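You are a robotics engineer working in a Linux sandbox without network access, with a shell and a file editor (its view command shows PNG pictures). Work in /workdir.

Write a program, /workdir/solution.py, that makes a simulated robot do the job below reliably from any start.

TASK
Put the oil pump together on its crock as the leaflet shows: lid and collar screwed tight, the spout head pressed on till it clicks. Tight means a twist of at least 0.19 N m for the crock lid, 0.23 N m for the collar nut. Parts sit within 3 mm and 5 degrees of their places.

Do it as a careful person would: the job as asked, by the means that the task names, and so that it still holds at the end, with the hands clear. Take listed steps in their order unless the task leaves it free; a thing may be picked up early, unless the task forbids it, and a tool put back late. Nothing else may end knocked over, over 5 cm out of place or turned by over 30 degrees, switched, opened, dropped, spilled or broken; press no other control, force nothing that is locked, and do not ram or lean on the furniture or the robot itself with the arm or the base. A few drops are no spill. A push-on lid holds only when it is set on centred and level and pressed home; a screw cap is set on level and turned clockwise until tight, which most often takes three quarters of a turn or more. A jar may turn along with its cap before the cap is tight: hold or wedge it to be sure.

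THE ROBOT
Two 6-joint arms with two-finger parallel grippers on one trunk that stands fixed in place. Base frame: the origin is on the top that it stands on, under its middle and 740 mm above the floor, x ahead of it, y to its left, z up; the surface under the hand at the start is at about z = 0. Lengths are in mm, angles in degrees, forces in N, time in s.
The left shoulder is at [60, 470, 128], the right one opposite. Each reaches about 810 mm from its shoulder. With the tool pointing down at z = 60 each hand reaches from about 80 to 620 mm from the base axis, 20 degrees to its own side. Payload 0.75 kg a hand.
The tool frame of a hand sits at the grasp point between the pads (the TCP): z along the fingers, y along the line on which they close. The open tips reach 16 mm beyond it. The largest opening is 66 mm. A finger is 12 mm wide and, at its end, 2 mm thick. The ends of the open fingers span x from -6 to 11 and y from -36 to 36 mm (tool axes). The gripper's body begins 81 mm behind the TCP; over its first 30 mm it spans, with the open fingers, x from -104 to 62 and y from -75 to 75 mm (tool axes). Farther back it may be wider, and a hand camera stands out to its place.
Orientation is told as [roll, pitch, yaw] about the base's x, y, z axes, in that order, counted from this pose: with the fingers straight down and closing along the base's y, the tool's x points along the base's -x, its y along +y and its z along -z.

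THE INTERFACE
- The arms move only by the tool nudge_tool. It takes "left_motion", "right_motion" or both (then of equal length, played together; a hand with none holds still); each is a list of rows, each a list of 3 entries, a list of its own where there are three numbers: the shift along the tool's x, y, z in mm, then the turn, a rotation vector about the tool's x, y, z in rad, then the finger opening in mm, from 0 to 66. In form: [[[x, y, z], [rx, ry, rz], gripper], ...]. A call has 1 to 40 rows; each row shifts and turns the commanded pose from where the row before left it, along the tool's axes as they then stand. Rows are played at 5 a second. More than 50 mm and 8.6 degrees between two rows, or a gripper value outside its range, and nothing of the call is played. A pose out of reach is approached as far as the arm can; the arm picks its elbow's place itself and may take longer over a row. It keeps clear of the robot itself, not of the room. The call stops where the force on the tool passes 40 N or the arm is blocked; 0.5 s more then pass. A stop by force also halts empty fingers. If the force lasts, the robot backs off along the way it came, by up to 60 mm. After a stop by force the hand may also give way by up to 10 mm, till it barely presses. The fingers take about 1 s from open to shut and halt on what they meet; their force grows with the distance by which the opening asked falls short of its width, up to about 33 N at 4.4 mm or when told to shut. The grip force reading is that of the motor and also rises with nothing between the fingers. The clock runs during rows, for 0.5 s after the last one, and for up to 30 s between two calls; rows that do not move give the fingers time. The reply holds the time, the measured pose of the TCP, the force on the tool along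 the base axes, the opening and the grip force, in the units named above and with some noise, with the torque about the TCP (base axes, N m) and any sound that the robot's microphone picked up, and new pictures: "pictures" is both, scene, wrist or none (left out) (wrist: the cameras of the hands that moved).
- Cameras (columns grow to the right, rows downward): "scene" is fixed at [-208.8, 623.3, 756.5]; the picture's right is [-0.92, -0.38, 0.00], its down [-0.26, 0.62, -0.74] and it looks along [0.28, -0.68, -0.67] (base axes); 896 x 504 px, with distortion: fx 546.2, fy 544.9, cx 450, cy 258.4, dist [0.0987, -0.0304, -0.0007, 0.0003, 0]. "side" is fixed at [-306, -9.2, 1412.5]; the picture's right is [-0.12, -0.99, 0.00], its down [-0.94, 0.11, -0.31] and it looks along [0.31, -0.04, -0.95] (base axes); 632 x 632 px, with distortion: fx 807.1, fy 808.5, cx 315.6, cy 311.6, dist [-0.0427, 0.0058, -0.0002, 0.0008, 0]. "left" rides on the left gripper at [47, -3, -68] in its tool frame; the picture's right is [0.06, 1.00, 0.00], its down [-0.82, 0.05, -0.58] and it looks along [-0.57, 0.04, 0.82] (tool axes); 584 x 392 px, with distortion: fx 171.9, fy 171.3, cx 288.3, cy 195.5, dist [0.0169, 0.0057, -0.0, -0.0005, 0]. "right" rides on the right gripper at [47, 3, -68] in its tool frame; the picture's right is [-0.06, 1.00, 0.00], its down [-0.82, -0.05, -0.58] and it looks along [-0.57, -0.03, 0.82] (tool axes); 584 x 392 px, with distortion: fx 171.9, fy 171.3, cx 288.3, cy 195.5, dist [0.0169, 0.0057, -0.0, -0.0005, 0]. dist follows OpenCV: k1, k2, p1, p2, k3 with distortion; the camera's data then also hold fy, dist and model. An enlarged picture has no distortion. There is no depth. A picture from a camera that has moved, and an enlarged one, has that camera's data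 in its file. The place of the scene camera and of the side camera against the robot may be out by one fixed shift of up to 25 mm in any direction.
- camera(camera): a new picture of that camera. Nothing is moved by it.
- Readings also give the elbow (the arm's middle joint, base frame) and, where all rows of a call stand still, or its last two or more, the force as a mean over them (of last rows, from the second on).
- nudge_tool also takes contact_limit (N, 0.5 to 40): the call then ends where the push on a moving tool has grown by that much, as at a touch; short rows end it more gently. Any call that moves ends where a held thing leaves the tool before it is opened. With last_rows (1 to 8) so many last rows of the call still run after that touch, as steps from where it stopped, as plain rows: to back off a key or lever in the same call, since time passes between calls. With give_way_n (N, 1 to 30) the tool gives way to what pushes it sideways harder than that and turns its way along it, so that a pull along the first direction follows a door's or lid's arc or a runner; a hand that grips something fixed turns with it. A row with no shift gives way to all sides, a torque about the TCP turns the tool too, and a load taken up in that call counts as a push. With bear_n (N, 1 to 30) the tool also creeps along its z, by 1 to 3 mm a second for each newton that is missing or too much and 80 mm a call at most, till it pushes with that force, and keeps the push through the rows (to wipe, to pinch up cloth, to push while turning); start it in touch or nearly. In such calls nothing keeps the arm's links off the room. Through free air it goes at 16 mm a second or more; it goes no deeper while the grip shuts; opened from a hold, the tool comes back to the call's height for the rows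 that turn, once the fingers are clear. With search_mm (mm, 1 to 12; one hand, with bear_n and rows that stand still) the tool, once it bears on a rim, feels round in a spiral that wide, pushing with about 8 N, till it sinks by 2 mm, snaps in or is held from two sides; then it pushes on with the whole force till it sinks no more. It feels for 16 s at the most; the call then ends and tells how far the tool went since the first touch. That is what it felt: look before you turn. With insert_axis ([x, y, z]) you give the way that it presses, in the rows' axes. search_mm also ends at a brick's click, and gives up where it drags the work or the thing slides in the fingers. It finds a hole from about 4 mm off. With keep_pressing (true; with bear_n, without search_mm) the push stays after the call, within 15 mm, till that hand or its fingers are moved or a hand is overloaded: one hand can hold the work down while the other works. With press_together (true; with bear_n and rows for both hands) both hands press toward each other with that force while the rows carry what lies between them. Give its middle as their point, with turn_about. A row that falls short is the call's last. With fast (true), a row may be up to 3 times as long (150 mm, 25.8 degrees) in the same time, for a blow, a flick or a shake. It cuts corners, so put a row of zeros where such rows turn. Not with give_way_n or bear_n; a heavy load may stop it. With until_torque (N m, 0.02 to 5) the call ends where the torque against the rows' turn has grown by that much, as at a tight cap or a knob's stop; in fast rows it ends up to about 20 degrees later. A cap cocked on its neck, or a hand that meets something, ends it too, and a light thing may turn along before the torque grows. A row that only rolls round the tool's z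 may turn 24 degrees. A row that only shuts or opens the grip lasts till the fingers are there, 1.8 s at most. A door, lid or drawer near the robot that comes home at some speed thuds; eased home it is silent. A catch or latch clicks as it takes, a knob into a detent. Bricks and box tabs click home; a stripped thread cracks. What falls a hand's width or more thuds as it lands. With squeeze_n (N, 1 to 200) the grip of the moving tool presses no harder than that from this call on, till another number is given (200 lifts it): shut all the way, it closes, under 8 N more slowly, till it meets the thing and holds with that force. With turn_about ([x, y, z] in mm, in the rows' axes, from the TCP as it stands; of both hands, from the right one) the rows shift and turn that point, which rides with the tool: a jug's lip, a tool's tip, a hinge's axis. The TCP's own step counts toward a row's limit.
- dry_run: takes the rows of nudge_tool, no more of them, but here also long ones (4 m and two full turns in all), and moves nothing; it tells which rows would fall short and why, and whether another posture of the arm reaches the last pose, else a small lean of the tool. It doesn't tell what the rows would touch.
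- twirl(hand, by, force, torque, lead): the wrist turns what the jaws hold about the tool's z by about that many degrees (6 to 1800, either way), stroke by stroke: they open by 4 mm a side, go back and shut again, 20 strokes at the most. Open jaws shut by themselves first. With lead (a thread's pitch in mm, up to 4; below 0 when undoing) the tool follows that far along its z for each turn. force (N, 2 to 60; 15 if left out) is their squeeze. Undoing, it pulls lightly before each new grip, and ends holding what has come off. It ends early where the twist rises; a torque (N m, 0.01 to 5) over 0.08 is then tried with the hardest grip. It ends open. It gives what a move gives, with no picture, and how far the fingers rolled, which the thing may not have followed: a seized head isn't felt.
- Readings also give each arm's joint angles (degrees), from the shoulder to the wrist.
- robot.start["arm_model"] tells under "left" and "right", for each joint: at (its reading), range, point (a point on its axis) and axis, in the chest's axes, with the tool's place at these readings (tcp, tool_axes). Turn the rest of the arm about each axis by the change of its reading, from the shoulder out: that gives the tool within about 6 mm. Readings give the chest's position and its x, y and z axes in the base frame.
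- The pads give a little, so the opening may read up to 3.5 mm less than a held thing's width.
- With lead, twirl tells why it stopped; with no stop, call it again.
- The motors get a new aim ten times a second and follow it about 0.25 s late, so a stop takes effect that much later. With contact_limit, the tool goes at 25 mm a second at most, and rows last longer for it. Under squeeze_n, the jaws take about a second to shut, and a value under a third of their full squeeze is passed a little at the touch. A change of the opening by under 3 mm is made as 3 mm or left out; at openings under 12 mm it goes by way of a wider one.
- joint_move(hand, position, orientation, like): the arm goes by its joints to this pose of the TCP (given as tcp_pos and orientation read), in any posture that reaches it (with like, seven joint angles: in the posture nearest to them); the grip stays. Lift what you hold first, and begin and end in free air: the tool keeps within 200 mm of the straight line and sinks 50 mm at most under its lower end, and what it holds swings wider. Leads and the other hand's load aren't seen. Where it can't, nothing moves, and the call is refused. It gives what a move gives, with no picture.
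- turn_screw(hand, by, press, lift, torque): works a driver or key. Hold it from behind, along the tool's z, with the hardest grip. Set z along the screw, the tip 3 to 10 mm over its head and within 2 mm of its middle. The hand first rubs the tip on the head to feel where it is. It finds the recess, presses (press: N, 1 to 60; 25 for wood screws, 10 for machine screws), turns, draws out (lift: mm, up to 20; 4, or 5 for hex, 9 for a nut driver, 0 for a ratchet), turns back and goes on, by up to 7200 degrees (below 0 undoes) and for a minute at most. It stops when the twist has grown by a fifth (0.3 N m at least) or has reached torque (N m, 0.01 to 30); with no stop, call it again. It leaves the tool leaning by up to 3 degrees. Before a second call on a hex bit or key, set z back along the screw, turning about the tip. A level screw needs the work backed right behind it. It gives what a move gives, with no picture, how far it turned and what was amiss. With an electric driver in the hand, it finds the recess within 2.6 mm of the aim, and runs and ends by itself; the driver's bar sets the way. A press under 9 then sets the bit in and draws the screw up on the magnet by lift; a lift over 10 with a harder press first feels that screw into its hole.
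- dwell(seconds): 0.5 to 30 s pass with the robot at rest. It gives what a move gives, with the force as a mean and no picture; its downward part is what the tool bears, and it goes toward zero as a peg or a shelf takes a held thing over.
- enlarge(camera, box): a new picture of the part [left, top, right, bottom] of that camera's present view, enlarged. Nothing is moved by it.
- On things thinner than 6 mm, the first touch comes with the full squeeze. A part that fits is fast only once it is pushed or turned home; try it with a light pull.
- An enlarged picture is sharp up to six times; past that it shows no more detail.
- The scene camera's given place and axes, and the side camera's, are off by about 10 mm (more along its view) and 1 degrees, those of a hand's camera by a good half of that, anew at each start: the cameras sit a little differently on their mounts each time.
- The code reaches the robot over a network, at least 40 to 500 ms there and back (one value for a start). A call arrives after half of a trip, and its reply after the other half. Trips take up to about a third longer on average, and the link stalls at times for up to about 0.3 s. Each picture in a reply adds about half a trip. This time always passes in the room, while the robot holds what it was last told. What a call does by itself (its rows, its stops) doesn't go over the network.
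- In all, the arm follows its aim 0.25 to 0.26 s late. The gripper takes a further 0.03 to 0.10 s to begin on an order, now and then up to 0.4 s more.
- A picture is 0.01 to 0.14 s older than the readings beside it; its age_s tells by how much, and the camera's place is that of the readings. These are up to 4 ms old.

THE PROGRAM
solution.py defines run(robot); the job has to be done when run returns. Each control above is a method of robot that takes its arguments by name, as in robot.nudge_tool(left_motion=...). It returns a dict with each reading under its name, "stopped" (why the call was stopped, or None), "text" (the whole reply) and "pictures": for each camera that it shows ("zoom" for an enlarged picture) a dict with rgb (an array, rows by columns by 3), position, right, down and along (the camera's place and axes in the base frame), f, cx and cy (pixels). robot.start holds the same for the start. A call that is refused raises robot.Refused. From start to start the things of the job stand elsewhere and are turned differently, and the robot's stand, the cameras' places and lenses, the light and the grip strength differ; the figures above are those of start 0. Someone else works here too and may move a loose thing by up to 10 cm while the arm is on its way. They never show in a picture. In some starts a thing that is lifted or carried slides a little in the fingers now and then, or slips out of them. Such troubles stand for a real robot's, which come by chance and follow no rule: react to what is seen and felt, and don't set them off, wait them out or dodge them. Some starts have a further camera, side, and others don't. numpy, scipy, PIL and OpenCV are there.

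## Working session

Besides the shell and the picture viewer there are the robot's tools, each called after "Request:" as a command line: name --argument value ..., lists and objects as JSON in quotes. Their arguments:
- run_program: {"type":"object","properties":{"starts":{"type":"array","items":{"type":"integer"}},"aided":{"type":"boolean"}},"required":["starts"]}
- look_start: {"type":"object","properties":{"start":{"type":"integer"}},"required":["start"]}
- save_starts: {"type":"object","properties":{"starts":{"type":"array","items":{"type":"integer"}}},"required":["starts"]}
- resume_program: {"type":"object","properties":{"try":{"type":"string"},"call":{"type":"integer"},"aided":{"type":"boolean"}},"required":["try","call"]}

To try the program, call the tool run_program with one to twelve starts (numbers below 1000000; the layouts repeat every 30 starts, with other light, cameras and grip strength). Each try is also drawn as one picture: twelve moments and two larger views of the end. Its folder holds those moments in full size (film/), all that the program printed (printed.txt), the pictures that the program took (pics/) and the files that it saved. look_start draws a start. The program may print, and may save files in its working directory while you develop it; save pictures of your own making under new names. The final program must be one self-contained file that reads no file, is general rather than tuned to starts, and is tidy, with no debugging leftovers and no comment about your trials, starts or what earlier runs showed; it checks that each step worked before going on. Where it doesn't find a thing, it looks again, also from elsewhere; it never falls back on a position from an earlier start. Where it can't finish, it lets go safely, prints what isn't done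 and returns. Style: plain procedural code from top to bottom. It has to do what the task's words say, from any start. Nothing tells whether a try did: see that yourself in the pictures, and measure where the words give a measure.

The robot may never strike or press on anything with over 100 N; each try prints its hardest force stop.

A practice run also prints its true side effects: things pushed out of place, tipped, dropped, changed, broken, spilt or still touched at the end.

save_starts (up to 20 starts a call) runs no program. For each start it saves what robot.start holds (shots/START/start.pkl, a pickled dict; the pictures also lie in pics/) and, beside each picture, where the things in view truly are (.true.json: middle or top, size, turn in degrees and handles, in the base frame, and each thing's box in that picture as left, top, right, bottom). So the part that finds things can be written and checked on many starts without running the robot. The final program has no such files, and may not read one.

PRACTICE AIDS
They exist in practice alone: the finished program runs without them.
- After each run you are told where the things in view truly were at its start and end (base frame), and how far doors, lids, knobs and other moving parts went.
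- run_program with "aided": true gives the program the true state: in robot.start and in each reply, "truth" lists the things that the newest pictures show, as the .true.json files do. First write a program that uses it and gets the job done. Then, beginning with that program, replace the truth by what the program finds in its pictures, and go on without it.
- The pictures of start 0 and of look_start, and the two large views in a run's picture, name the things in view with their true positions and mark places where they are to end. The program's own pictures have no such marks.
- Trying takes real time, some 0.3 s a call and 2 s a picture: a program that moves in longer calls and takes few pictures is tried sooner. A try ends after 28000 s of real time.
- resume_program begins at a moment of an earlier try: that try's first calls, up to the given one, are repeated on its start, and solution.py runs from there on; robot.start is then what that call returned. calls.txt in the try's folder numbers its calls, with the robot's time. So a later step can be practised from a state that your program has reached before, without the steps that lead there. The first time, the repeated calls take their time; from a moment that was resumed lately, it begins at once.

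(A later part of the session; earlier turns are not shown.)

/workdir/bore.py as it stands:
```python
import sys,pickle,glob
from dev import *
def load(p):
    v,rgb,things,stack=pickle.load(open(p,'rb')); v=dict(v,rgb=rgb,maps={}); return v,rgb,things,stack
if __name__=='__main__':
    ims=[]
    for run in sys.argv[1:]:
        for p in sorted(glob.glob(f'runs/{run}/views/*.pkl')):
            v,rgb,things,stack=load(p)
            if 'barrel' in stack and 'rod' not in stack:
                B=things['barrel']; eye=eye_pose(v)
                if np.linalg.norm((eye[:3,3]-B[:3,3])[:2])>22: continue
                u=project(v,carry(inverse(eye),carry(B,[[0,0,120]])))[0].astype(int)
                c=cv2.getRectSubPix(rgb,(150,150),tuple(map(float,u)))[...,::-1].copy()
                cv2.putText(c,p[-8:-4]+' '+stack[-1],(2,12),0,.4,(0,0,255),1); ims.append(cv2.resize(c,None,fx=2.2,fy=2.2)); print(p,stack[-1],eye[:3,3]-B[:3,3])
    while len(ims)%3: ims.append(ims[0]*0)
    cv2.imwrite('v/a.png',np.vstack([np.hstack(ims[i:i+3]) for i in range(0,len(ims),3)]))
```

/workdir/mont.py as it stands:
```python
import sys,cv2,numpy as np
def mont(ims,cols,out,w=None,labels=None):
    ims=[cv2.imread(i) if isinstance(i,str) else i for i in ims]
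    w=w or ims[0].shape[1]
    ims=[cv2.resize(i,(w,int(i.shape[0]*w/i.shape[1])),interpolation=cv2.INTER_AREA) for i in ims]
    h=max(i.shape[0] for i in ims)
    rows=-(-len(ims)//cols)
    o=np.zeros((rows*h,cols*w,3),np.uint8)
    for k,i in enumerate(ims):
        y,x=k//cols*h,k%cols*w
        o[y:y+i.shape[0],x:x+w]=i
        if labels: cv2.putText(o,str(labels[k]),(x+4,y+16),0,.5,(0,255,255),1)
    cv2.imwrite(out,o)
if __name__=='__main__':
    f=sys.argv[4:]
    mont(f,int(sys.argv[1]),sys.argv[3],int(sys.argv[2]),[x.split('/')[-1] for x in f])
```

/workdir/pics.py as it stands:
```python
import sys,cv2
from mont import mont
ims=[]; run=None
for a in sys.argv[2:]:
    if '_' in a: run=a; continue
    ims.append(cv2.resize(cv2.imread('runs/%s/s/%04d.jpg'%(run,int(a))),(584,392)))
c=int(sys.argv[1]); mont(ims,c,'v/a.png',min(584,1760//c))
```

```bash
cd /workdir; awk '/===== spring/{p=1} p' runs/033_start14/trace.txt | grep -v "(fit)" | cut -c1-210 | head -150
```

```text
[269] ===== spring
[271]   coil 1.03 [ 331.2 -202.2   11.5] tilt 90 yaw -5
[271]   fit spring [-0.  -0.  -0.   1.  -2.4 -0. ] 0.64 at [ 330.2 -206.2   -0. ]
[271]   score spring 1 0.63 [ 330.5 -206.2   -0. ] tilt 0 sunk -1.0
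[271]   score spring 1 0.62 [ 330.4 -206.2   -0. ] tilt 0 sunk -1.0
[272] plan spring right price 16.6 straight depth 11 lean 60 tilt 30 44 47 [ 62.4  10.  127.1 -46.6  40.3  98.1] 2.5s
[274]   coil 0.75 [ 341.  -204.1   11.5] tilt 90 yaw -6
[274]   fit spring [-0.  -0.  -0.  -5.8  2.7 -0.1] 0.52 at [ 316.2 -199.8   -0.1]
[274]   score spring 1 0.50 [ 317.1 -199.8   -0.3] tilt 0 sunk -0.7
[274]   score spring 1 0.50 [ 317.1 -199.7   -0.3] tilt 0 sunk -0.7
[277]   settle 3 [  4.9  -0.2 -26.9] -> [ 0.  -0.2 -0.2  0.7 -0.7 -3.2]
[283]   glide True 57->29 now 28.7 lag [-0.8  1.   1.2 -0.2  0.3 -0.5] lat 2.0 Fz [2, 2, 5, 4, 5, 4]
[286]   glide True 29->23 now 23.0 lag [-0.  -0.9  0.4] lat 2.1 Fz [3, 3, 3]
[286]   settle 0 [-0.2  0.2 -0.4] -> [-0.2 -0.1 -0.3 -0.2  0.2 -0.4]
[287]   grip 0 -> 22.3 18.6
[291]   glide True 22->46 now 46.0 lag [ 1.3  0.4 -0.5  0.4] lat 1.7 Fz [-8, -7, -6, -7]
[294]   settle 2 [ 2.9  0.1 17.7] -> [ 0.3 -0.   0.7 -0.6  0.3  0.1]
[295]   fit spring [ 0.4 -1.   0.8 -0.5 -0.3  1.5] 0.76 at [170.  -23.  163.3]
[295]   fit crock+lid+barrel [-0.   0.   0.   0.8  0.   0.6] 0.79 at [194.9 -22.8  30.3]
[295]   fit barrel [-0.   0.   0.  -0.1 -0.   0.4] 0.73 at [195.  -22.8  30.7]
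[299]   settle 4 [-25.2  -0.3   5.8] -> [ 0.2 -0.1 -1.3 -0.4 -0.2  0.9]
[300]   fit spring [-0.2 -0.2 -2.9  0.5 -0.2 -0.7] 0.78 at [195.5 -21.2 158.9]
[300]   fit barrel [-0.   0.  -0.  -0.1  0.4 -0. ] 0.74 at [195.1 -23.2  30.7]
[302]   settle 2 [0.2 1.8 1.7] -> [-0.1  0.  -0.6  0.4 -0.3 -0.3]
[303]   fit spring [-0.2 -1.6 -0.1 -0.6  0.2  2.5] 0.79 at [195.  -23.  155.3]
[303]   fit barrel [-0.   0.  -0.   0.1 -0.1 -0.4] 0.74 at [195.  -23.   30.3]
[305]   settle 2 [-0.1 -0.1 -2. ] -> [ 0.1  0.3 -0.5 -0.2 -0.3 -0.6]
[306]   fit spring [ 0.  -1.  -0.1 -0.2 -0.   1.3] 0.75 at [194.6 -23.1 155.5]
[306]   fit barrel [-0.   0.   0.   0.1  0.1 -0.1] 0.73 at [194.9 -23.2  30.2]
[306]   settle 0 [-0.3 -0.2 -1.5] -> [ 0.2 -0.7 -0.5 -0.3 -0.2 -1.5]
[312]   glide True 157->142 now 143.6 lag [-0.1 -0.2 -0.5  1.2 -0.6  1.4] lat 0.9 Fz [-1, -1, 2, 0, 0, 1]
[318]   glide True 142->115 now 113.8 lag [ 0.7  5.1  4.5  4.5  0.8 -1.5] lat 7.5 Fz [5, 8, 14, 15, 16, 16]
[319]    !! None right hand out of reach, approached as far as the arm can: row 1 (row 1: the arm can't take that pose from this posture; short by 0.0 mm and 4.0 degrees)
[319]   grip 47 -> 47.2 0.0
[324]   glide True 162->192 now 193.2 lag [ 6.9 13.3  8.4  0.1 -0.7] lat 29.8 Fz [-1, -1, -2, -5, -5]
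[326]   fit crock+lid+barrel [ 0.   0.  -0.  -0.8 -0.3  0. ] 0.72 at [194.4 -23.2  30.2]
[328]   settle 1 [ 0.3 -3.7 -8.4] -> [-0.2  0.1  0.  -0.5  0.2  0.5]
[329]   fit barrel [ 0.  -0.  -0.  -0.4  0.4  0.6] 0.85 at [194.7 -23.6  30.9]
[329]   bore spring 1.69
[329]   on_stack spring True [0. 0. 0. 0. 0. 0.]
[329]   truth spring [178.0, -23.0, 165.0] yaw -165.0 tilt 146 [135.0, 194.0] {}
[329]   truth spring [178.0, -23.0, 165.0] yaw -165.0 tilt 146 [135.0, 194.0] {}
[329]   truth crock [189.0, -23.0, 54.0] yaw -102.0 tilt 0 [0.0, 108.0] {}
[329] KEPT w_rod_329
[329] ===== rod
[331]   fit rod [ 0.  -0.  -0.  -0.3  1.4  0. ] 0.87 at [ 120.8 -288.5    8.2]
[331]   score rod 1 1.04 [ 120.8 -288.4    8.1] tilt 0 sunk 8.1
[331]   score rod 1 1.04 [ 120.8 -288.4    8.1] tilt 0 sunk 8.1
[332] plan rod right price 4.6 straight depth 8 lean 0 tilt 0 82 36 [ 72.3 -25.7 141.1  -1.1  65.6  -1.6] 1.5s
[334]   fit rod [-0.   0.  -0.  -0.  -0.2  0. ] 0.87 at [ 120.8 -288.6    8.1]
[334]   score rod 1 1.05 [ 120.8 -288.6    8.2] tilt 0 sunk 8.2
[334]   score rod 1 1.05 [ 120.8 -288.6    8.2] tilt 0 sunk 8.2
[336]   settle 2 [  0.7   1.1 -16.9] -> [ 0.1 -0.1 -0.1 -1.  -0.1 -1. ]
[342]   glide True 138->106 now 106.8 lag [-0.7 -0.   0.6 -0.7 -0.2  0.6] lat 0.6 Fz [5, 4, 4, 4, 4, 4]
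[345]   glide True 106->98 now 98.2 lag [-0.6  0.6  0. ] lat 0.7 Fz [3, 5, 4]
[345]   settle 0 [ 0.5  0.2 -0. ] -> [ 0.   0.1  0.   0.5  0.2 -0. ]
[346]   grip 0 -> 10.4 24.6
[350]   glide True 98->122 now 122.0 lag [ 1.1  0.2  0.  -0.2] lat 1.9 Fz [-6, -7, -6, -7]
[353]   settle 2 [-1.3  3.1 14.4] -> [-1.4 -0.9 -0.  -0.3  1.6 -3. ]
[354]   fit rod [ 0.1 -0.2  0.  -0.1  0.  -0.1] 0.63 at [218.  -13.3 162.3]
[354]   fit crock+lid+barrel [-0.   0.  -0.   0.4 -0.8 -0.6] 0.73 at [194.8 -24.   29.6]
[354]   fit barrel [ 0.  -0.  -0.  -0.2 -0.7  1.4] 0.65 at [195.  -23.3  31. ]
[362]   settle 8 [ 7.6 24.1  4.3] -> [-0.9 -0.6  0.   0.2  0.8  1.5]
[363]   fit rod [ 0.2 -5.5  0.1  4.6  0.  -2.4] 0.40 at [199.5 -21.4 162.7]
[363]   fit rod [ 0.1 -1.7  0.1  2.5  0.  -0.3] 0.73 at [210.5 -17.3 161.6]
[363]   fit barrel [-0.  -0.   0.   1.8  0.8  0.3] 0.60 at [193.1 -24.   31.4]
[370]   settle 7 [ 6.3 17.5  2.7] -> [-0.1  0.4 -0.2 -0.1 -1.2 -1.1]
[371]   fit rod [-0.  -1.2 -0.2  0.1 -0.1  4.8] 0.47 at [192.7 -24.6 152.6]
[371]   fit rod [-0.1  1.4 -0.4  3.8 -0.1 -1.9] 0.79 at [215.6 -16.  163. ]
[371]   fit rod [-0.1  1.4 -0.4  3.6 -0.1 -8.7] 0.79 at [215.7 -16.  162.8]
[371]   fit barrel [-0.   0.  -0.  -0.4  0.2  0.1] 0.62 at [193.5 -24.2  31.5]
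[383]    !! None right hand out of reach, approached as far as the arm can: row 1 (row 1: joint 5 at its end (1 is at the shoulder); short by 4.0 mm and 0.0 degrees)
[387]    !! None right hand out of reach, approached as far as the arm can: row 1 (row 1: joint 5 at its end (1 is at the shoulder); short by 5.0 mm and 0.0 degrees)
[389]    !! None right hand out of reach, approached as far as the arm can: row 1 (row 1: joint 5 at its end (1 is at the shoulder); short by 3.0 mm and 0.0 degrees)
[389]   settle 18 [ 8.  22.5  4.3] -> [ 1.7  1.1 -2.6 -0.1 -1.3 -6.3]
[390]   fit rod [-0.5 13.2  0.9 -2.1  0.8 -1.6] 0.40 at [176.2 -28.5 155.8]
[390]   fit rod [-0.   2.4  0.1  3.5  0.1 -0.4] 0.60 at [214.7 -17.8 156.4]
[390]   fit rod [-0.1  3.7 -0.1  3.   0.1 -0.6] 0.69 at [181.1 -27.5 148.6]
[390]   fit rod [-1.  -2.3 -0.9  3.7  0.2  1. ] 0.78 at [174.4 -27.7 148.3]
[390]   fit barrel [ 0.  -0.  -0.  -2.8 -0.9  0.1] 0.10 at [196.3 -23.3  31.6]
[394]    !! None right hand out of reach, approached as far as the arm can: row 1 (row 1: joint 5 at its end (1 is at the shoulder); short by 5.0 mm and 1.0 degrees)
[397]    !! None right hand out of reach, approached as far as the arm can: row 1 (row 1: joint 5 at its end (1 is at the shoulder); short by 7.0 mm and 1.0 degrees)
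[403]    !! None right hand out of reach, approached as far as the arm can: row 1 (row 1: joint 5 at its end (1 is at the shoulder); short by 4.0 mm and 1.0 degrees)
[407]    !! None right hand out of reach, approached as far as the arm can: row 1 (row 1: joint 5 at its end (1 is at the shoulder); short by 4.0 mm and 0.0 degrees)
[407]   settle 17 [-10.3 -19.9 -10.1] -> [ 2.1  1.1 -2.3  0.4 -1.3 -1.1]
[410]    !! None right hand out of reach, approached as far as the arm can: row 1 (row 1: joint 5 at its end (1 is at the shoulder); short by 3.0 mm and 1.0 degrees)
[413]   glide True 159->144 now 144.7 lag [ 2.4  2.8  5.1 -2.9 -2.1  1.1] lat 1.4 Fz [-3, 3, 3, 4, 5, 5]
[420]   glide True 144->110 now 111.7 lag [ 1.3  2.2 -3.9  1.8 -4.2 -0.3  2.1] lat 1.8 Fz [-7, 3, -7, 6, 6, 7, 6]
[421]   grip 36 -> 35.6 0.0
[426]   glide True 201->231 now 222.6 lag [ 1.3 -3.2 -1.8  3.5  8.7] lat 1.8 Fz [-6, 5, -7, -6, -7]
[428]   fit crock+lid+barrel [ 0.  -0.  -0.  -0.9  0.4  0.1] 0.69 at [195.7 -22.7  31.7]
[428]   fit crock+lid+barrel+rod [ 0.  -0.   0.  -0.9  0.4  0.2] 0.69 at [194.2 -23.1 105.9]
[428]   fit rod [0.1 2.5 0.  0.1 0.6 1.7] 0.37 at [194.2 -23.7 107.6]
[428]   fit rod [ 0.3  2.4 -0.   0.2 -0.9 -5.7] 0.39 at [194.1 -22.2 104.1]
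[428]   fit rod [-2.9  3.3 -0.   0.7  2.2 11.1] 0.46 at [193.5 -25.3 125. ]
[428]   fit crock+lid+barrel [ 0.  -0.  -0.   0.   0.   0.2] 0.71 at [195.8 -22.7  31.9]
[428]   on_stack rod True [ 2.8 -3.3 -0.  -0.8 -2.2 19. ]
[428]   truth rod [208.0, -20.0, 157.0] yaw -149.0 tilt 36 [111.0, 203.0] {}
[430]   settle 1 [-0.4 -0.1 -3.4] -> [-0.  -0.   0.   1.1 -0.2  1.1]
[441]   glide True 245->215 now 212.8 lag [ 1.7  1.2  0.9 -1.7  0.9  0.3 -0.  -0.5 -0.8  1.9 -1.9] lat 1.2 Fz [-3, 4, 4, 4, 2, 5, 4, 4, 4, 3, 4]
[446]   settle 5 [-0.3  0.2  1.9] -> [-0.1  0.  -0.   0.4 -0.5 -0.7]
[447]   grip 0 -> 0.0 22.5
[447]   EXC Mishap('the fingers did not close on the rod')
[447]   truth rod [209.0, -21.0, 156.0] yaw -145.0 tilt 39 [111.0, 201.0] {}
[447]   truth crock [189.0, -23.0, 54.0] yaw -102.0 tilt 0 [0.0, 108.0] {}
[448]   grip 16.0 -> 15.8 0.1
[449]   lift_off 35 from 215.7 by 35.0
[449] KEPT w_rod_449
[449] ===== rod
[451]   fit crock+lid+barrel [ 0.  -0.  -0.  -0.  -0.1  0.1] 0.70 at [196.  -22.6  31.9]
[451]   fit crock+lid+barrel+rod [ 0.  -0.   0.   0.  -0.1  0.1] 0.68 at [194.5 -23.  106.1]
[451]   fit rod [-0.9  2.8 -0.   1.2  0.8  9.8] 0.39 at [193.4 -23.8 115.9]
[451]   on_stack rod False [ 2.8 -3.3 -0.  -1.  -2.3 18.9]
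[451]   truth rod [209.0, -21.0, 156.0] yaw -145.0 tilt 39 [111.0, 201.0] {}
[457]   score rod 3 0.31 [ 85.4 108.7   8. ] tilt 0 sunk -0.0
[457]   score rod 3 0.26 [313.4  47.8   0. ] tilt 0 sunk -0.0
[457]   score rod 3 0.64 [353.  -89.7  21.3] tilt 95 sunk -7.6
[457]   score rod 3 0.42 [360.5 -84.   -2.8] tilt 77 sunk 14.5
[459]   fit rod [ 0.   0.  -0.   3.1  1.6 -0. ] 0.37 at [356.1 -88.   21.3]
[459]   fit rod [12.8  1.6  0.2  0.6 -0.3  2.5] 0.41 at [356.8 -90.4  34.3]
[459]   score rod 1 0.55 [356.8 -90.4  34.3] tilt 108 sunk -0.6
[459]   score rod 1 0.32 [348.4 -85.9  14.7] tilt 103 sunk 11.6
[459]   score rod 1 0.55 [357.  -89.9  32.5] tilt 108 sunk 1.8
[459]   score rod 1 0.31 [348.2 -86.2  16. ] tilt 103 sunk 10.1
[459]   fit rod [12.8  1.6  0.2  0.6 -0.3  2.1] 0.41 at [356.8 -90.4  34.5]
[459]   score rod 1 0.55 [356.8 -90.4  34.5] tilt 108 sunk -0.8
[459]   score rod 1 0.29 [346.7 -81.   20.1] tilt 108 sunk 14.8
[459]   score rod 1 0.49 [ 367.4 -181.4   13.6] tilt 89 sunk -1.6
[459]   score rod 1 0.52 [ 366.7 -182.8   19.3] tilt 99 sunk 1.5
[461]   fit rod [-0.   0.  -0.   2.8 -2.7 -0. ] 0.35 at [363.3 -86.7  -2.8]
[461]   score rod 1 0.47 [362.6 -86.   -6.5] tilt 88 sunk 18.5
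[461]   score rod 1 0.45 [361.6 -87.    4.2] tilt 94 sunk 8.8
[461]   score rod 1 0.47 [362.  -86.1  -0.2] tilt 88 sunk 12.2
[461]   score rod 1 0.25 [351.6 -89.9  -2.1] tilt 85 sunk 14.0
[461]   score rod 1 0.47 [362.6 -86.   -6.8] tilt 88 sunk 18.8
[461]   score rod 1 0.42 [360.8 -87.5  13.5] tilt 101 sunk 9.8
[461]   score rod 1 0.32 [346.7  16.    4.7] tilt 101 sunk 18.4
[461]   score rod 1 0.43 [350.3  12.4  17.3] tilt 110 sunk 20.0
[463]   fit rod [-0.   0.  -0.  -6.6  7.4  0. ] 0.24 at [ 78.9 116.    8. ]
[463]   score rod 1 0.14 [ 79.4 115.9   8. ] tilt 0 sunk 0.0
[463]   score rod 1 0.13 [ 78.8 119.    0. ] tilt 0 sunk 8.0
[501]   fit rod [ 0.   0.  -0.  -1.9  4.2  0. ] 0.39 at [ 356.  -165.5   13.4]
[501]   score rod 1 0.34 [ 357.5 -164.6    9.1] tilt 86 sunk 2.8
[501]   score rod 1 0.37 [ 358.  -164.5    5.7] tilt 94 sunk 7.3
[501]   score rod 1 0.35 [ 357.7 -170.2   11.5] tilt 87 sunk 0.5
[501]   score rod 1 0.36 [ 358.1 -169.9    8.7] tilt 89 sunk 3.3
[501]   fit rod [ 0.   0.  -0.  -1.3  0.  -0. ] 0.39 at [ 355.7 -161.8   14. ]
[501]   score rod 1 0.33 [ 357.4 -161.3    7.3] tilt 87 sunk 4.6
[501]   score rod 1 0.38 [ 356.6 -160.9   10.6] tilt 111 sunk 28.7
[501]   fit rod [-0.   0.  -0.   6.5 -1.9 -0. ] 0.42 at [ 376.1 -265.7    7. ]
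```

View /workdir/runs/033_start14/film.png

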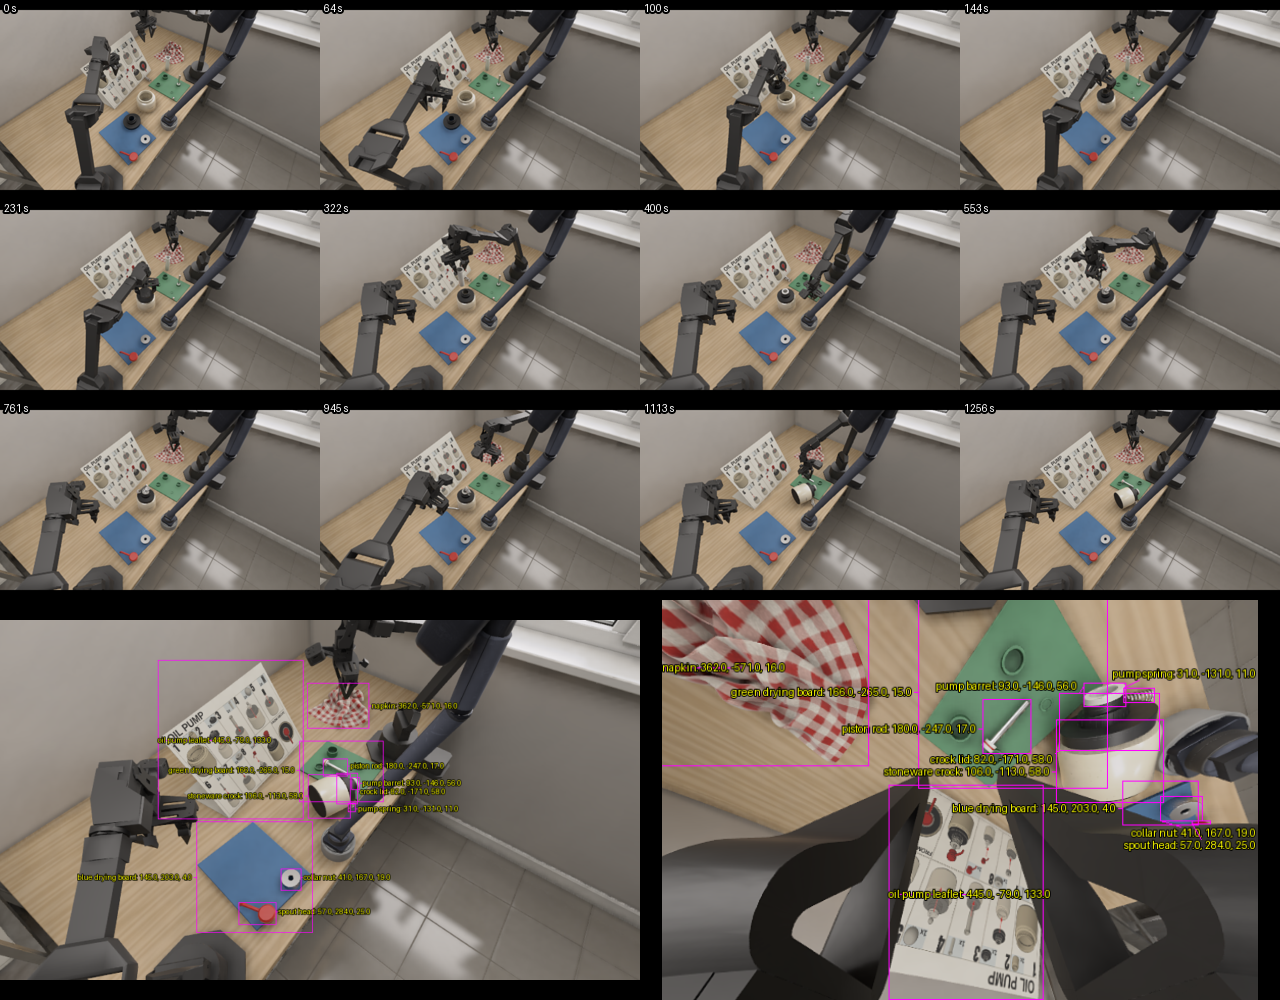

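```bash
cd /workdir && cat > pl.py <<'E'
from dev import *
run,a,b=sys.argv[1],int(sys.argv[2]),int(sys.argv[3]); f=open(f'runs/{run}/plays.pkl','rb')
while True:
    try: n,rows,k,before,after,st=pickle.load(f)
    except EOFError: break
    if a<=n<=b:
        for h in rows: print(n,h,len(rows[h]),k,'row0',np.array(rows[h][0][0]),np.degrees(rows[h][0][1]),'| J',after[h][0],'P',after[h][1][:3,3],'F',after[h][2],st)
E
python pl.py 033_start14 291 328; python - <<'E'
import pickle
w=pickle.load(open('/workdir/runs/033_start14/w_rod_329.pkl','rb'))[0]; print(w['arms']['right']['limits'], w['arms']['right']['offsets'],w['things']['leaflet'])
E
python pics.py 3 033_start14 295 306 326 329 354 363
```

```text
291 right 2 {} row0 [-3.4 -0.2 -4.3] [-0.   0.1  0.3] | J [ 61.1   7.5 124.7 -43.4  43.3  93.6] P [ 317.2 -199.6   44.5] F [-0.2  0.  -7.8] None
292 right 22 {} row0 [-11.7  -0.8 -19.4] [ 0.4 -0.9  0.3] | J [ 57.3  39.1  50.3  54.  118.8  69.5] P [179.1 -23.3 223. ] F [ -6.4 -10.8  -2.2] None
293 right 2 {} row0 [-8.7 -0.2  8.9] [ 0.8  0.6 -0.4] | J [ 57.6  39.4  51.8  53.5 118.2  67. ] P [176.5 -22.9 213. ] F [1.7 1.4 4.2] None
294 right 2 {} row0 [-7.1 -1.4  2.8] [0.  0.4 0.7] | J [ 57.6  39.5  53.3  53.1 117.5  65.9] P [176.  -23.5 205.4] F [1.6 1.5 3.5] None
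296 right 2 {} row0 [-5.8 -0.8 -7.9] [-1.1  0.2 -0.1] | J [ 56.4  40.2  53.   53.3 117.5  65.8] P [186.1 -24.5 201.3] F [-10.7 -14.5  -2.9] None
297 right 2 {} row0 [-4.8 -0.2 -6.1] [-0.8  0.2 -0.2] | J [ 55.5  40.6  52.6  53.5 117.6  65.4] P [193.2 -25.5 200.3] F [-10.4 -13.5  -3.4] None
298 right 2 {} row0 [-3.4  0.7 -4.4] [-0.5  0.1 -0.2] | J [ 55.1  41.5  51.1  53.7 117.9  65.4] P [198.3 -23.7 199.2] F [-10.8 -12.8  -3.2] None
299 right 2 {} row0 [-1.7 -0.3 -3. ] [ 0.1  0.4 -0. ] | J [ 54.7  42.1  50.1  54.2 118.6  65.7] P [201.5 -24.1 200.3] F [-11.3 -13.5  -2.6] None
301 right 2 {} row0 [-1.   0.5  1.9] [0.7 0.2 2.7] | J [ 54.7  43.3  48.5  54.6 119.5  68.8] P [202.8 -23.  198.7] F [ -9.6 -13.3  -2. ] None
302 right 2 {} row0 [ 0.2 -0.8  1.1] [ 0.6 -0.2  0. ] | J [ 54.8  43.2  48.6  54.4 119.7  68.9] P [202.1 -23.9 198.3] F [-10.5 -13.2  -2.8] None
304 right 2 {} row0 [ 0.4 -0.3 -3. ] [-0.3  1.5 -0. ] | J [ 54.7  43.6  48.5  55.5 120.   69.1] P [201.6 -23.4 199.4] F [-11.6 -15.1  -3. ] None
305 right 2 {} row0 [-0.5 -0.4 -1.8] [0.  0.4 0.2] | J [ 54.4  44.1  48.   56.2 120.6  69.3] P [203.5 -24.1 199.2] F [-11.  -15.   -2.4] None
307 right 2 {} row0 [-1.4  0.2 -0.2] [0.  0.6 0.1] | J [ 54.3  44.6  47.5  56.6 120.9  69.4] P [204.7 -23.5 198. ] F [-10.7 -15.2  -1.5] None
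308 right 2 {} row0 [-2.4 -0.3  3.3] [0.6 0.3 0.1] | J [ 54.3  45.   47.4  56.5 121.2  69.4] P [204.9 -24.2 195.4] F [ -8.8 -12.1  -1.7] None
309 right 2 {} row0 [-2.   0.9  1.6] [-0.  -0.1 -0.3] | J [ 54.3  45.1  48.   56.5 120.8  68.7] P [204.4 -23.4 192.5] F [4.9 6.  2.6] None
310 right 2 {} row0 [-1.6 -0.4  0.9] [ 0.3 -0.2  0. ] | J [ 54.4  45.   48.2  56.2 120.6  68.3] P [204.3 -23.8 191.8] F [-3.9 -4.7  0.7] None
311 right 2 {} row0 [-3.4  0.4  1.7] [ 0.1 -0.1  0.2] | J [ 54.6  45.5  48.1  55.9 120.7  68.1] P [203.7 -23.3 187.5] F [ -8.  -10.8  -0.5] None
312 right 2 {} row0 [-1.5 -1.  -1.2] [-0.2 -0.1 -0.1] | J [ 54.6  45.4  48.2  55.6 120.7  67.9] P [203.9 -23.7 187.1] F [-3.2 -3.8  1.4] None
313 right 2 {} row0 [-6.1  0.   2.6] [-0.   0.3  0. ] | J [ 54.5  45.5  49.1  55.3 120.2  66.8] P [204.1 -23.9 181.9] F [4.2 5.3 5.1] None
314 right 2 {} row0 [-4.6  0.2  2.4] [-0.   0.1  0.2] | J [ 54.4  45.4  49.4  55.5 119.9  66.5] P [204.1 -23.8 181.7] F [ 1.1 -0.6  8.6] None
315 right 2 {} row0 [-8.5 -0.   4.8] [ 0.3 -0.1  0.3] | J [ 55.   45.4  50.9  55.6 119.4  65.4] P [198.4 -22.9 176.5] F [ 4.3  5.  14.2] None
316 right 2 {} row0 [-11.2  -2.   -2.5] [-0.5 -0.9  0.9] | J [ 55.2  45.5  51.1  54.8 119.   64.5] P [197.2 -22.3 172.2] F [-2.8  2.1 15.6] None
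317 right 2 {} row0 [-11.5  -2.6  -3.3] [-0.8 -0.3  1.2] | J [ 55.2  46.1  51.3  53.9 118.5  64.3] P [198.6 -21.9 164.1] F [-4.9 -0.5 16.8] None
318 right 2 {} row0 [-7.2 -2.2 -2.4] [-0.7  0.2  0.3] | J [ 54.9  46.1  52.6  53.4 117.8  62.9] P [200.8 -23.5 157.4] F [-3.6  4.4 16.8] None
319 right 3 {'squeeze_n': 200} row0 [0. 0. 0.] [0. 0. 0.] | J [ 55.3  46.1  52.7  53.4 117.9  63.3] P [197.2 -23.1 157.5] F [2.1 3.  1.4] None
320 right 2 {} row0 [12.9 -0.3 -6.1] [-0.4 -0.6 -0.7] | J [ 52.3  48.1  48.8  52.6 120.5  62.3] P [225.5 -32.1 156.7] F [-11.4 -14.3  -1.1] None
321 right 2 {} row0 [15.1  3.7  5.7] [ 0.3 -0.1 -0.2] | J [ 53.7  47.8  49.5  53.  120.   63. ] P [214.  -27.7 156.3] F [11.6 15.3 -1.4] None
322 right 2 {} row0 [14.8  2.7  3.6] [0.3 0.2 0.2] | J [ 54.8  46.9  49.5  54.1 120.2  64.7] P [203.2 -24.5 167.1] F [ 5.9  9.8 -2.9] None
323 right 2 {} row0 [16.1  2.2 -1.9] [-0.4 -0.2  0.2] | J [ 55.2  45.4  49.4  55.3 120.3  67.1] P [198.3 -23.3 181.3] F [ 0.6  0.6 -5.8] None
324 right 2 {} row0 [ 5.8  0.6 -1.9] [-0.1 -0.2 -0.1] | J [ 55.2  45.4  48.2  55.9 120.9  68.2] P [198.7 -22.8 188.1] F [ 0.4  1.4 -5.1] None
325 right 17 {} row0 [17.4  0.1 -8.9] [-0.1 -0.   0. ] | J [74.6 17.7 67.7 -1.6 95.2 -2.7] P [183.4 -42.7 220. ] F [ 4.6 15.7  5.4] None
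327 right 15 {} row0 [-0. -0.  0.] [ 0. -0. -0.] | J [68.3 20.6 63.2 -1.3 95.9 80.9] P [234.3 -43.8 220.2] F [ -4.8 -12.6  -5.6] None
328 right 2 {} row0 [-0.3  3.9  9. ] [0.7 0.3 0.3] | J [68.1 22.1 62.6 -0.9 96.  81. ] P [236.1 -40.4 211.3] F [ -4.8 -11.9  -4.3] None
[[-175.  175.]
 [-104.   70.]
 [   2.  178.]
 [-175.  175.]
 [-105.  126.]
 [-175.  175.]] [-0.80336721 -0.23783938 -0.30354388  1.09887151 -0.42701766  3.0534513 ] [[ 9.96312362e-01 -8.58002011e-02  5.73275349e-05  3.54197144e+02]
 [ 8.58002107e-02  9.96312344e-01 -1.92687203e-04 -8.82242403e+01]
 [-4.05835299e-05  1.96895357e-04  9.99999980e-01  5.14114111e+00]
 [ 0.00000000e+00  0.00000000e+00  0.00000000e+00  1.00000000e+00]]
```

View /workdir/v/a.png

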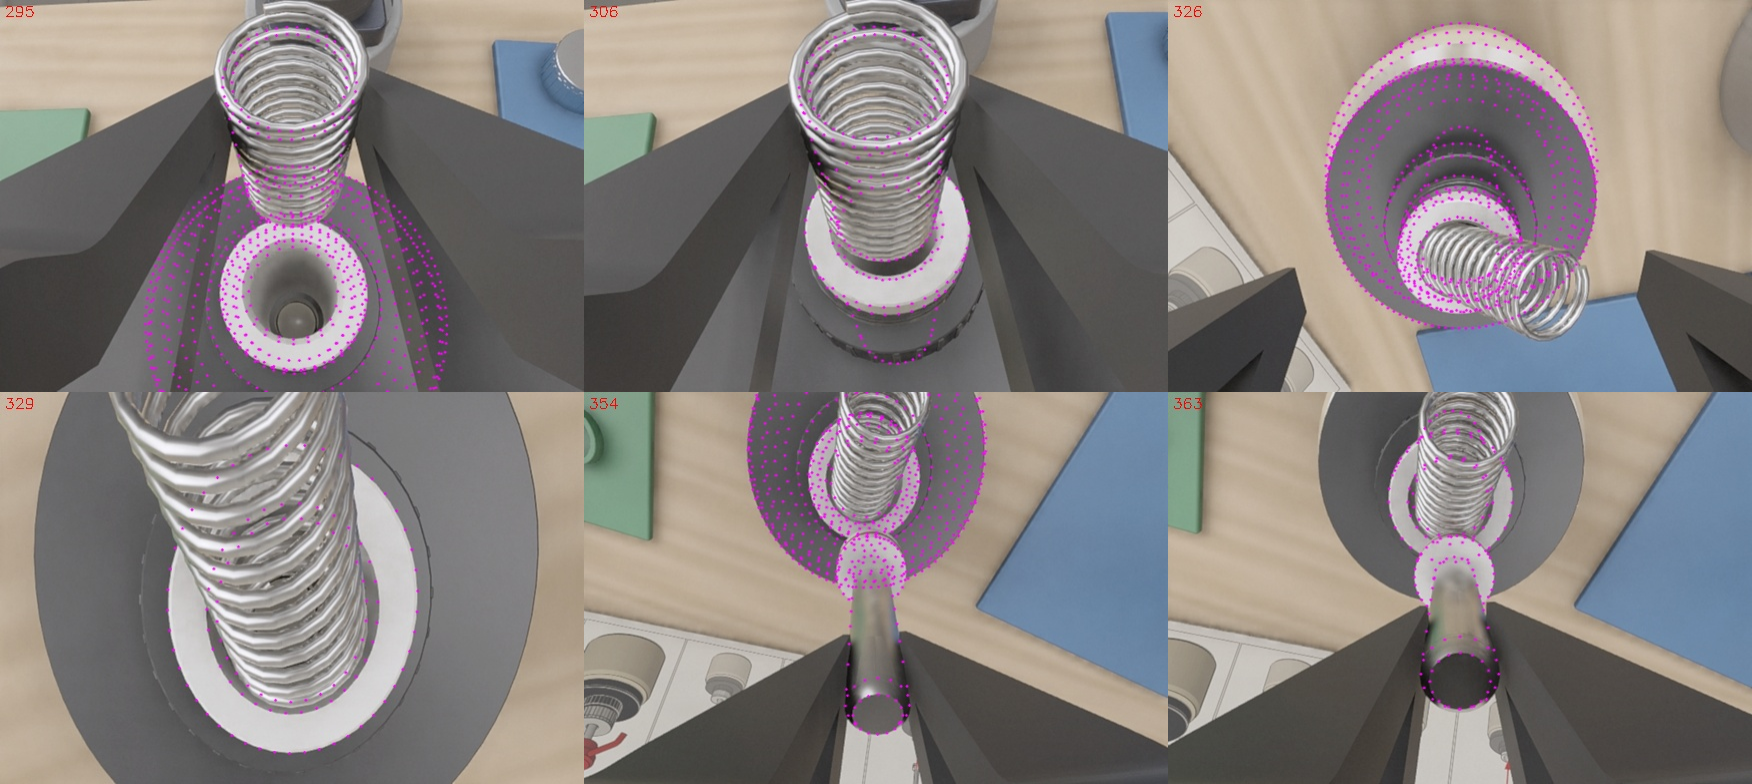

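```bash
cd /workdir && cat > t17.py <<'E'
from bore import *
ims=[cv2.imread('runs/033_start14/s/0271c.jpg'),cv2.imread('runs/033_start14/s/0274c.jpg')]
for r,n in (('033_start14',295),('033_start14',306)):
    ims.append(load(f'runs/{r}/views/{n:04d}.pkl')[1][...,::-1].copy())
for f in sorted(glob.glob('runs/033_start9/s/*c.jpg'))[-2:]: ims.append(cv2.imread(f))
mont([cv2.resize(i,(584,392)) for i in ims],3,'v/a.png',584)
E
python t17.py; awk '/===== spring/{p=1} /===== rod/{p=0} p' runs/033_start9/trace.txt | grep -v "(fit)" | cut -c1-210 | head -70
```

```text
[261] ===== spring
[263]   coil 1.05 [  12.6 -202.7   11.5] tilt 90 yaw 7
[263]   fit spring [ 0.  -0.  -0.   0.9 -1.6 -0. ] 0.63 at [  13.7 -206.7   -0. ]
[263]   score spring 1 0.55 [  14.1 -206.3   -0. ] tilt 0 sunk -1.0
[263]   score spring 1 0.51 [  13.6 -206.4   -0.1] tilt 0 sunk -0.9
[264] plan spring right price 16.9 straight depth 11 lean 48 tilt 42 44 47 [129.7  14.8 126.4 -37.2  68.2 148.6] 2.2s
[266]   coil 0.77 [  27.3 -201.    17.5] tilt 73 yaw 7
[266]   fit spring [-0.  -0.   0.  10.7  0.3 -0. ] 0.71 at [   6.  -203.6    6. ]
[266]   score spring 1 0.52 [   6.1 -203.8    0. ] tilt 0 sunk -1.0
[266]   score spring 1 0.45 [   0.1 -204.5   -0.1] tilt 0 sunk -0.9
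[267]   coil 0.77 [  29.2 -200.8   17.5] tilt 73 yaw 8
[267]   fit spring [-0.   0.   0.  11.7  1.5 -0. ] 0.61 at [   8.5 -202.2    6. ]
[267]   score spring 1 0.30 [  12.4 -202.3    0.6] tilt 0 sunk -1.6
[267]   score spring 1 0.28 [  25.8 -199.2    0.3] tilt 0 sunk -1.3
[267]   EXC Mishap('the spring has moved')
[267]   truth spring [16.0, -203.0, 11.0] yaw 98.0 tilt 90 [-5.0, 28.0] {}
[267]   truth crock [187.0, -20.0, 54.0] yaw -94.0 tilt 0 [0.0, 108.0] {}
[268]   grip 62.8 -> 62.8 0.1
[269]   lift_off 35 from 67.1 by 27.5
[269] KEPT w_spring_269
[269] ===== spring
[271]   coil 1.05 [  11.8 -203.1   11.5] tilt 90 yaw 7
[271]   fit spring [-0.   0.   0.  -0.7 -1.  -0. ] 0.63 at [  12.1 -206.3   -0. ]
[271]   score spring 1 0.53 [  12.1 -205.9   -0. ] tilt 0 sunk -1.0
[271]   score spring 1 0.53 [  12.1 -205.7    0. ] tilt 0 sunk -1.0
[272]   coil 1.05 [  11.9 -203.1   11.5] tilt 90 yaw 7
[272]   fit spring [ 0.  -0.  -0.   1.5 -2.1  0. ] 0.63 at [  14.5 -207.4    0. ]
[272]   score spring 1 0.54 [  14.6 -207.5    0. ] tilt 0 sunk -1.0
[272]   score spring 1 0.54 [  14.6 -207.5    0. ] tilt 0 sunk -1.0
[273] plan spring right price 18.0 straight depth 11 lean 60 tilt 30 44 47 [  76.     6.5  132.    33.    57.  -130.2] 2.3s
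[275]   coil 0.82 [   5.8 -204.5   11.5] tilt 90 yaw 8
[275]   fit spring [ 0.  0.  0. -1. -4. -0.] 0.58 at [  23.  -206.4   -0. ]
[275]   score spring 1 0.50 [  22.6 -206.8   -0.3] tilt 0 sunk -0.7
[275]   score spring 1 0.51 [  22.5 -206.8   -0.3] tilt 0 sunk -0.7
[277]   settle 2 [  2.8  -1.2 -22.7] -> [ 0.2 -0.1  0.   0.8  0.4 -5.8]
[283]   glide True 57->29 now 30.3 lag [ 3.  -0.1 -0.1 -0.1 -0.4  0.7] lat 0.7 Fz [4, 4, 3, 4, 3, 3]
[286]   glide True 29->23 now 22.2 lag [ 0.   0.1 -0.5] lat 0.6 Fz [4, 5, 4]
[286]   settle 0 [-0.1  0.5  0.5] -> [-0.3  0.1 -0.1 -0.1  0.5  0.5]
[287]   grip 0 -> 22.2 17.9
[291]   glide True 22->46 now 44.9 lag [ 1.9 -1.8  0.6  0.6] lat 2.0 Fz [-7, -5, -5, -7]
[294]   settle 2 [ 2.1  1.2 16.9] -> [-0.3  0.2 -0.4 -0.6 -0.8  0.7]
[295]   fit spring [ 0.2  0.4 -2.1 -0.7 -0.6  2. ] 0.75 at [206.7 -34.3 162.2]
[295]   fit crock+lid+barrel [ 0.  -0.  -0.  -0.8  0.1  0.7] 0.83 at [184.  -21.6  29.3]
[295]   fit barrel [-0.  -0.  -0.   0.1  0.  -0. ] 0.74 at [184.  -21.7  29.3]
[299]   settle 4 [-26.5  -0.2   6.5] -> [-0.3 -0.2  1.3 -0.5 -0.1 -0.2]
[300]   fit spring [ 0.4 -0.8 -0.2 -0.  -0.5  0. ] 0.77 at [183.9 -20.5 155.6]
[300]   fit barrel [ 0.   0.   0.   0.3 -0.4  0.2] 0.76 at [183.7 -21.3  29.5]
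[303]   settle 3 [-0.3 -0.5 -0.5] -> [-0.  -0.   0.2 -0.4  0.3  0.7]
[309]   glide True 156->141 now 141.9 lag [ 1.1  0.7  1.2 -2.6 -0.6  0.5] lat 1.5 Fz [1, 3, 4, 3, 2, 1]
[315]   glide True 141->116 now 118.0 lag [ 2.3  0.5 -0.4 -1.4 -1.4  1.9] lat 1.0 Fz [3, 3, 4, 3, 0, 4]
[316]   grip 47 -> 47.2 0.0
[321]   glide True 164->194 now 194.9 lag [ 3.8  2.8  2.1 -1.9 -0.5] lat 0.8 Fz [-4, -1, -6, -2, -5]
[323]   fit crock+lid+barrel [ 0.  -0.   0.   1.2  0.5 -1. ] 0.74 at [184.8 -21.   28.5]
[325]   settle 1 [ 1.1 -3.3 -9.6] -> [-1.1 -0.2  0.  -0.7  1.4 -2.3]
[326]   fit barrel [-0.   0.   0.   0.7  1.4  0.5] 0.85 at [184.1 -22.3  28.9]
[326]   bore spring 2.86
[326]   on_stack spring True [0. 0. 0. 0. 0. 0.]
[326]   truth spring [187.0, -20.0, 78.0] yaw 15.0 tilt 180 [52.0, 104.0] {}
[326]   truth spring [187.0, -20.0, 78.0] yaw 15.0 tilt 180 [52.0, 104.0] {}
[326]   truth crock [187.0, -20.0, 54.0] yaw -94.0 tilt 0 [0.0, 108.0] {}
[326] KEPT w_rod_326
```

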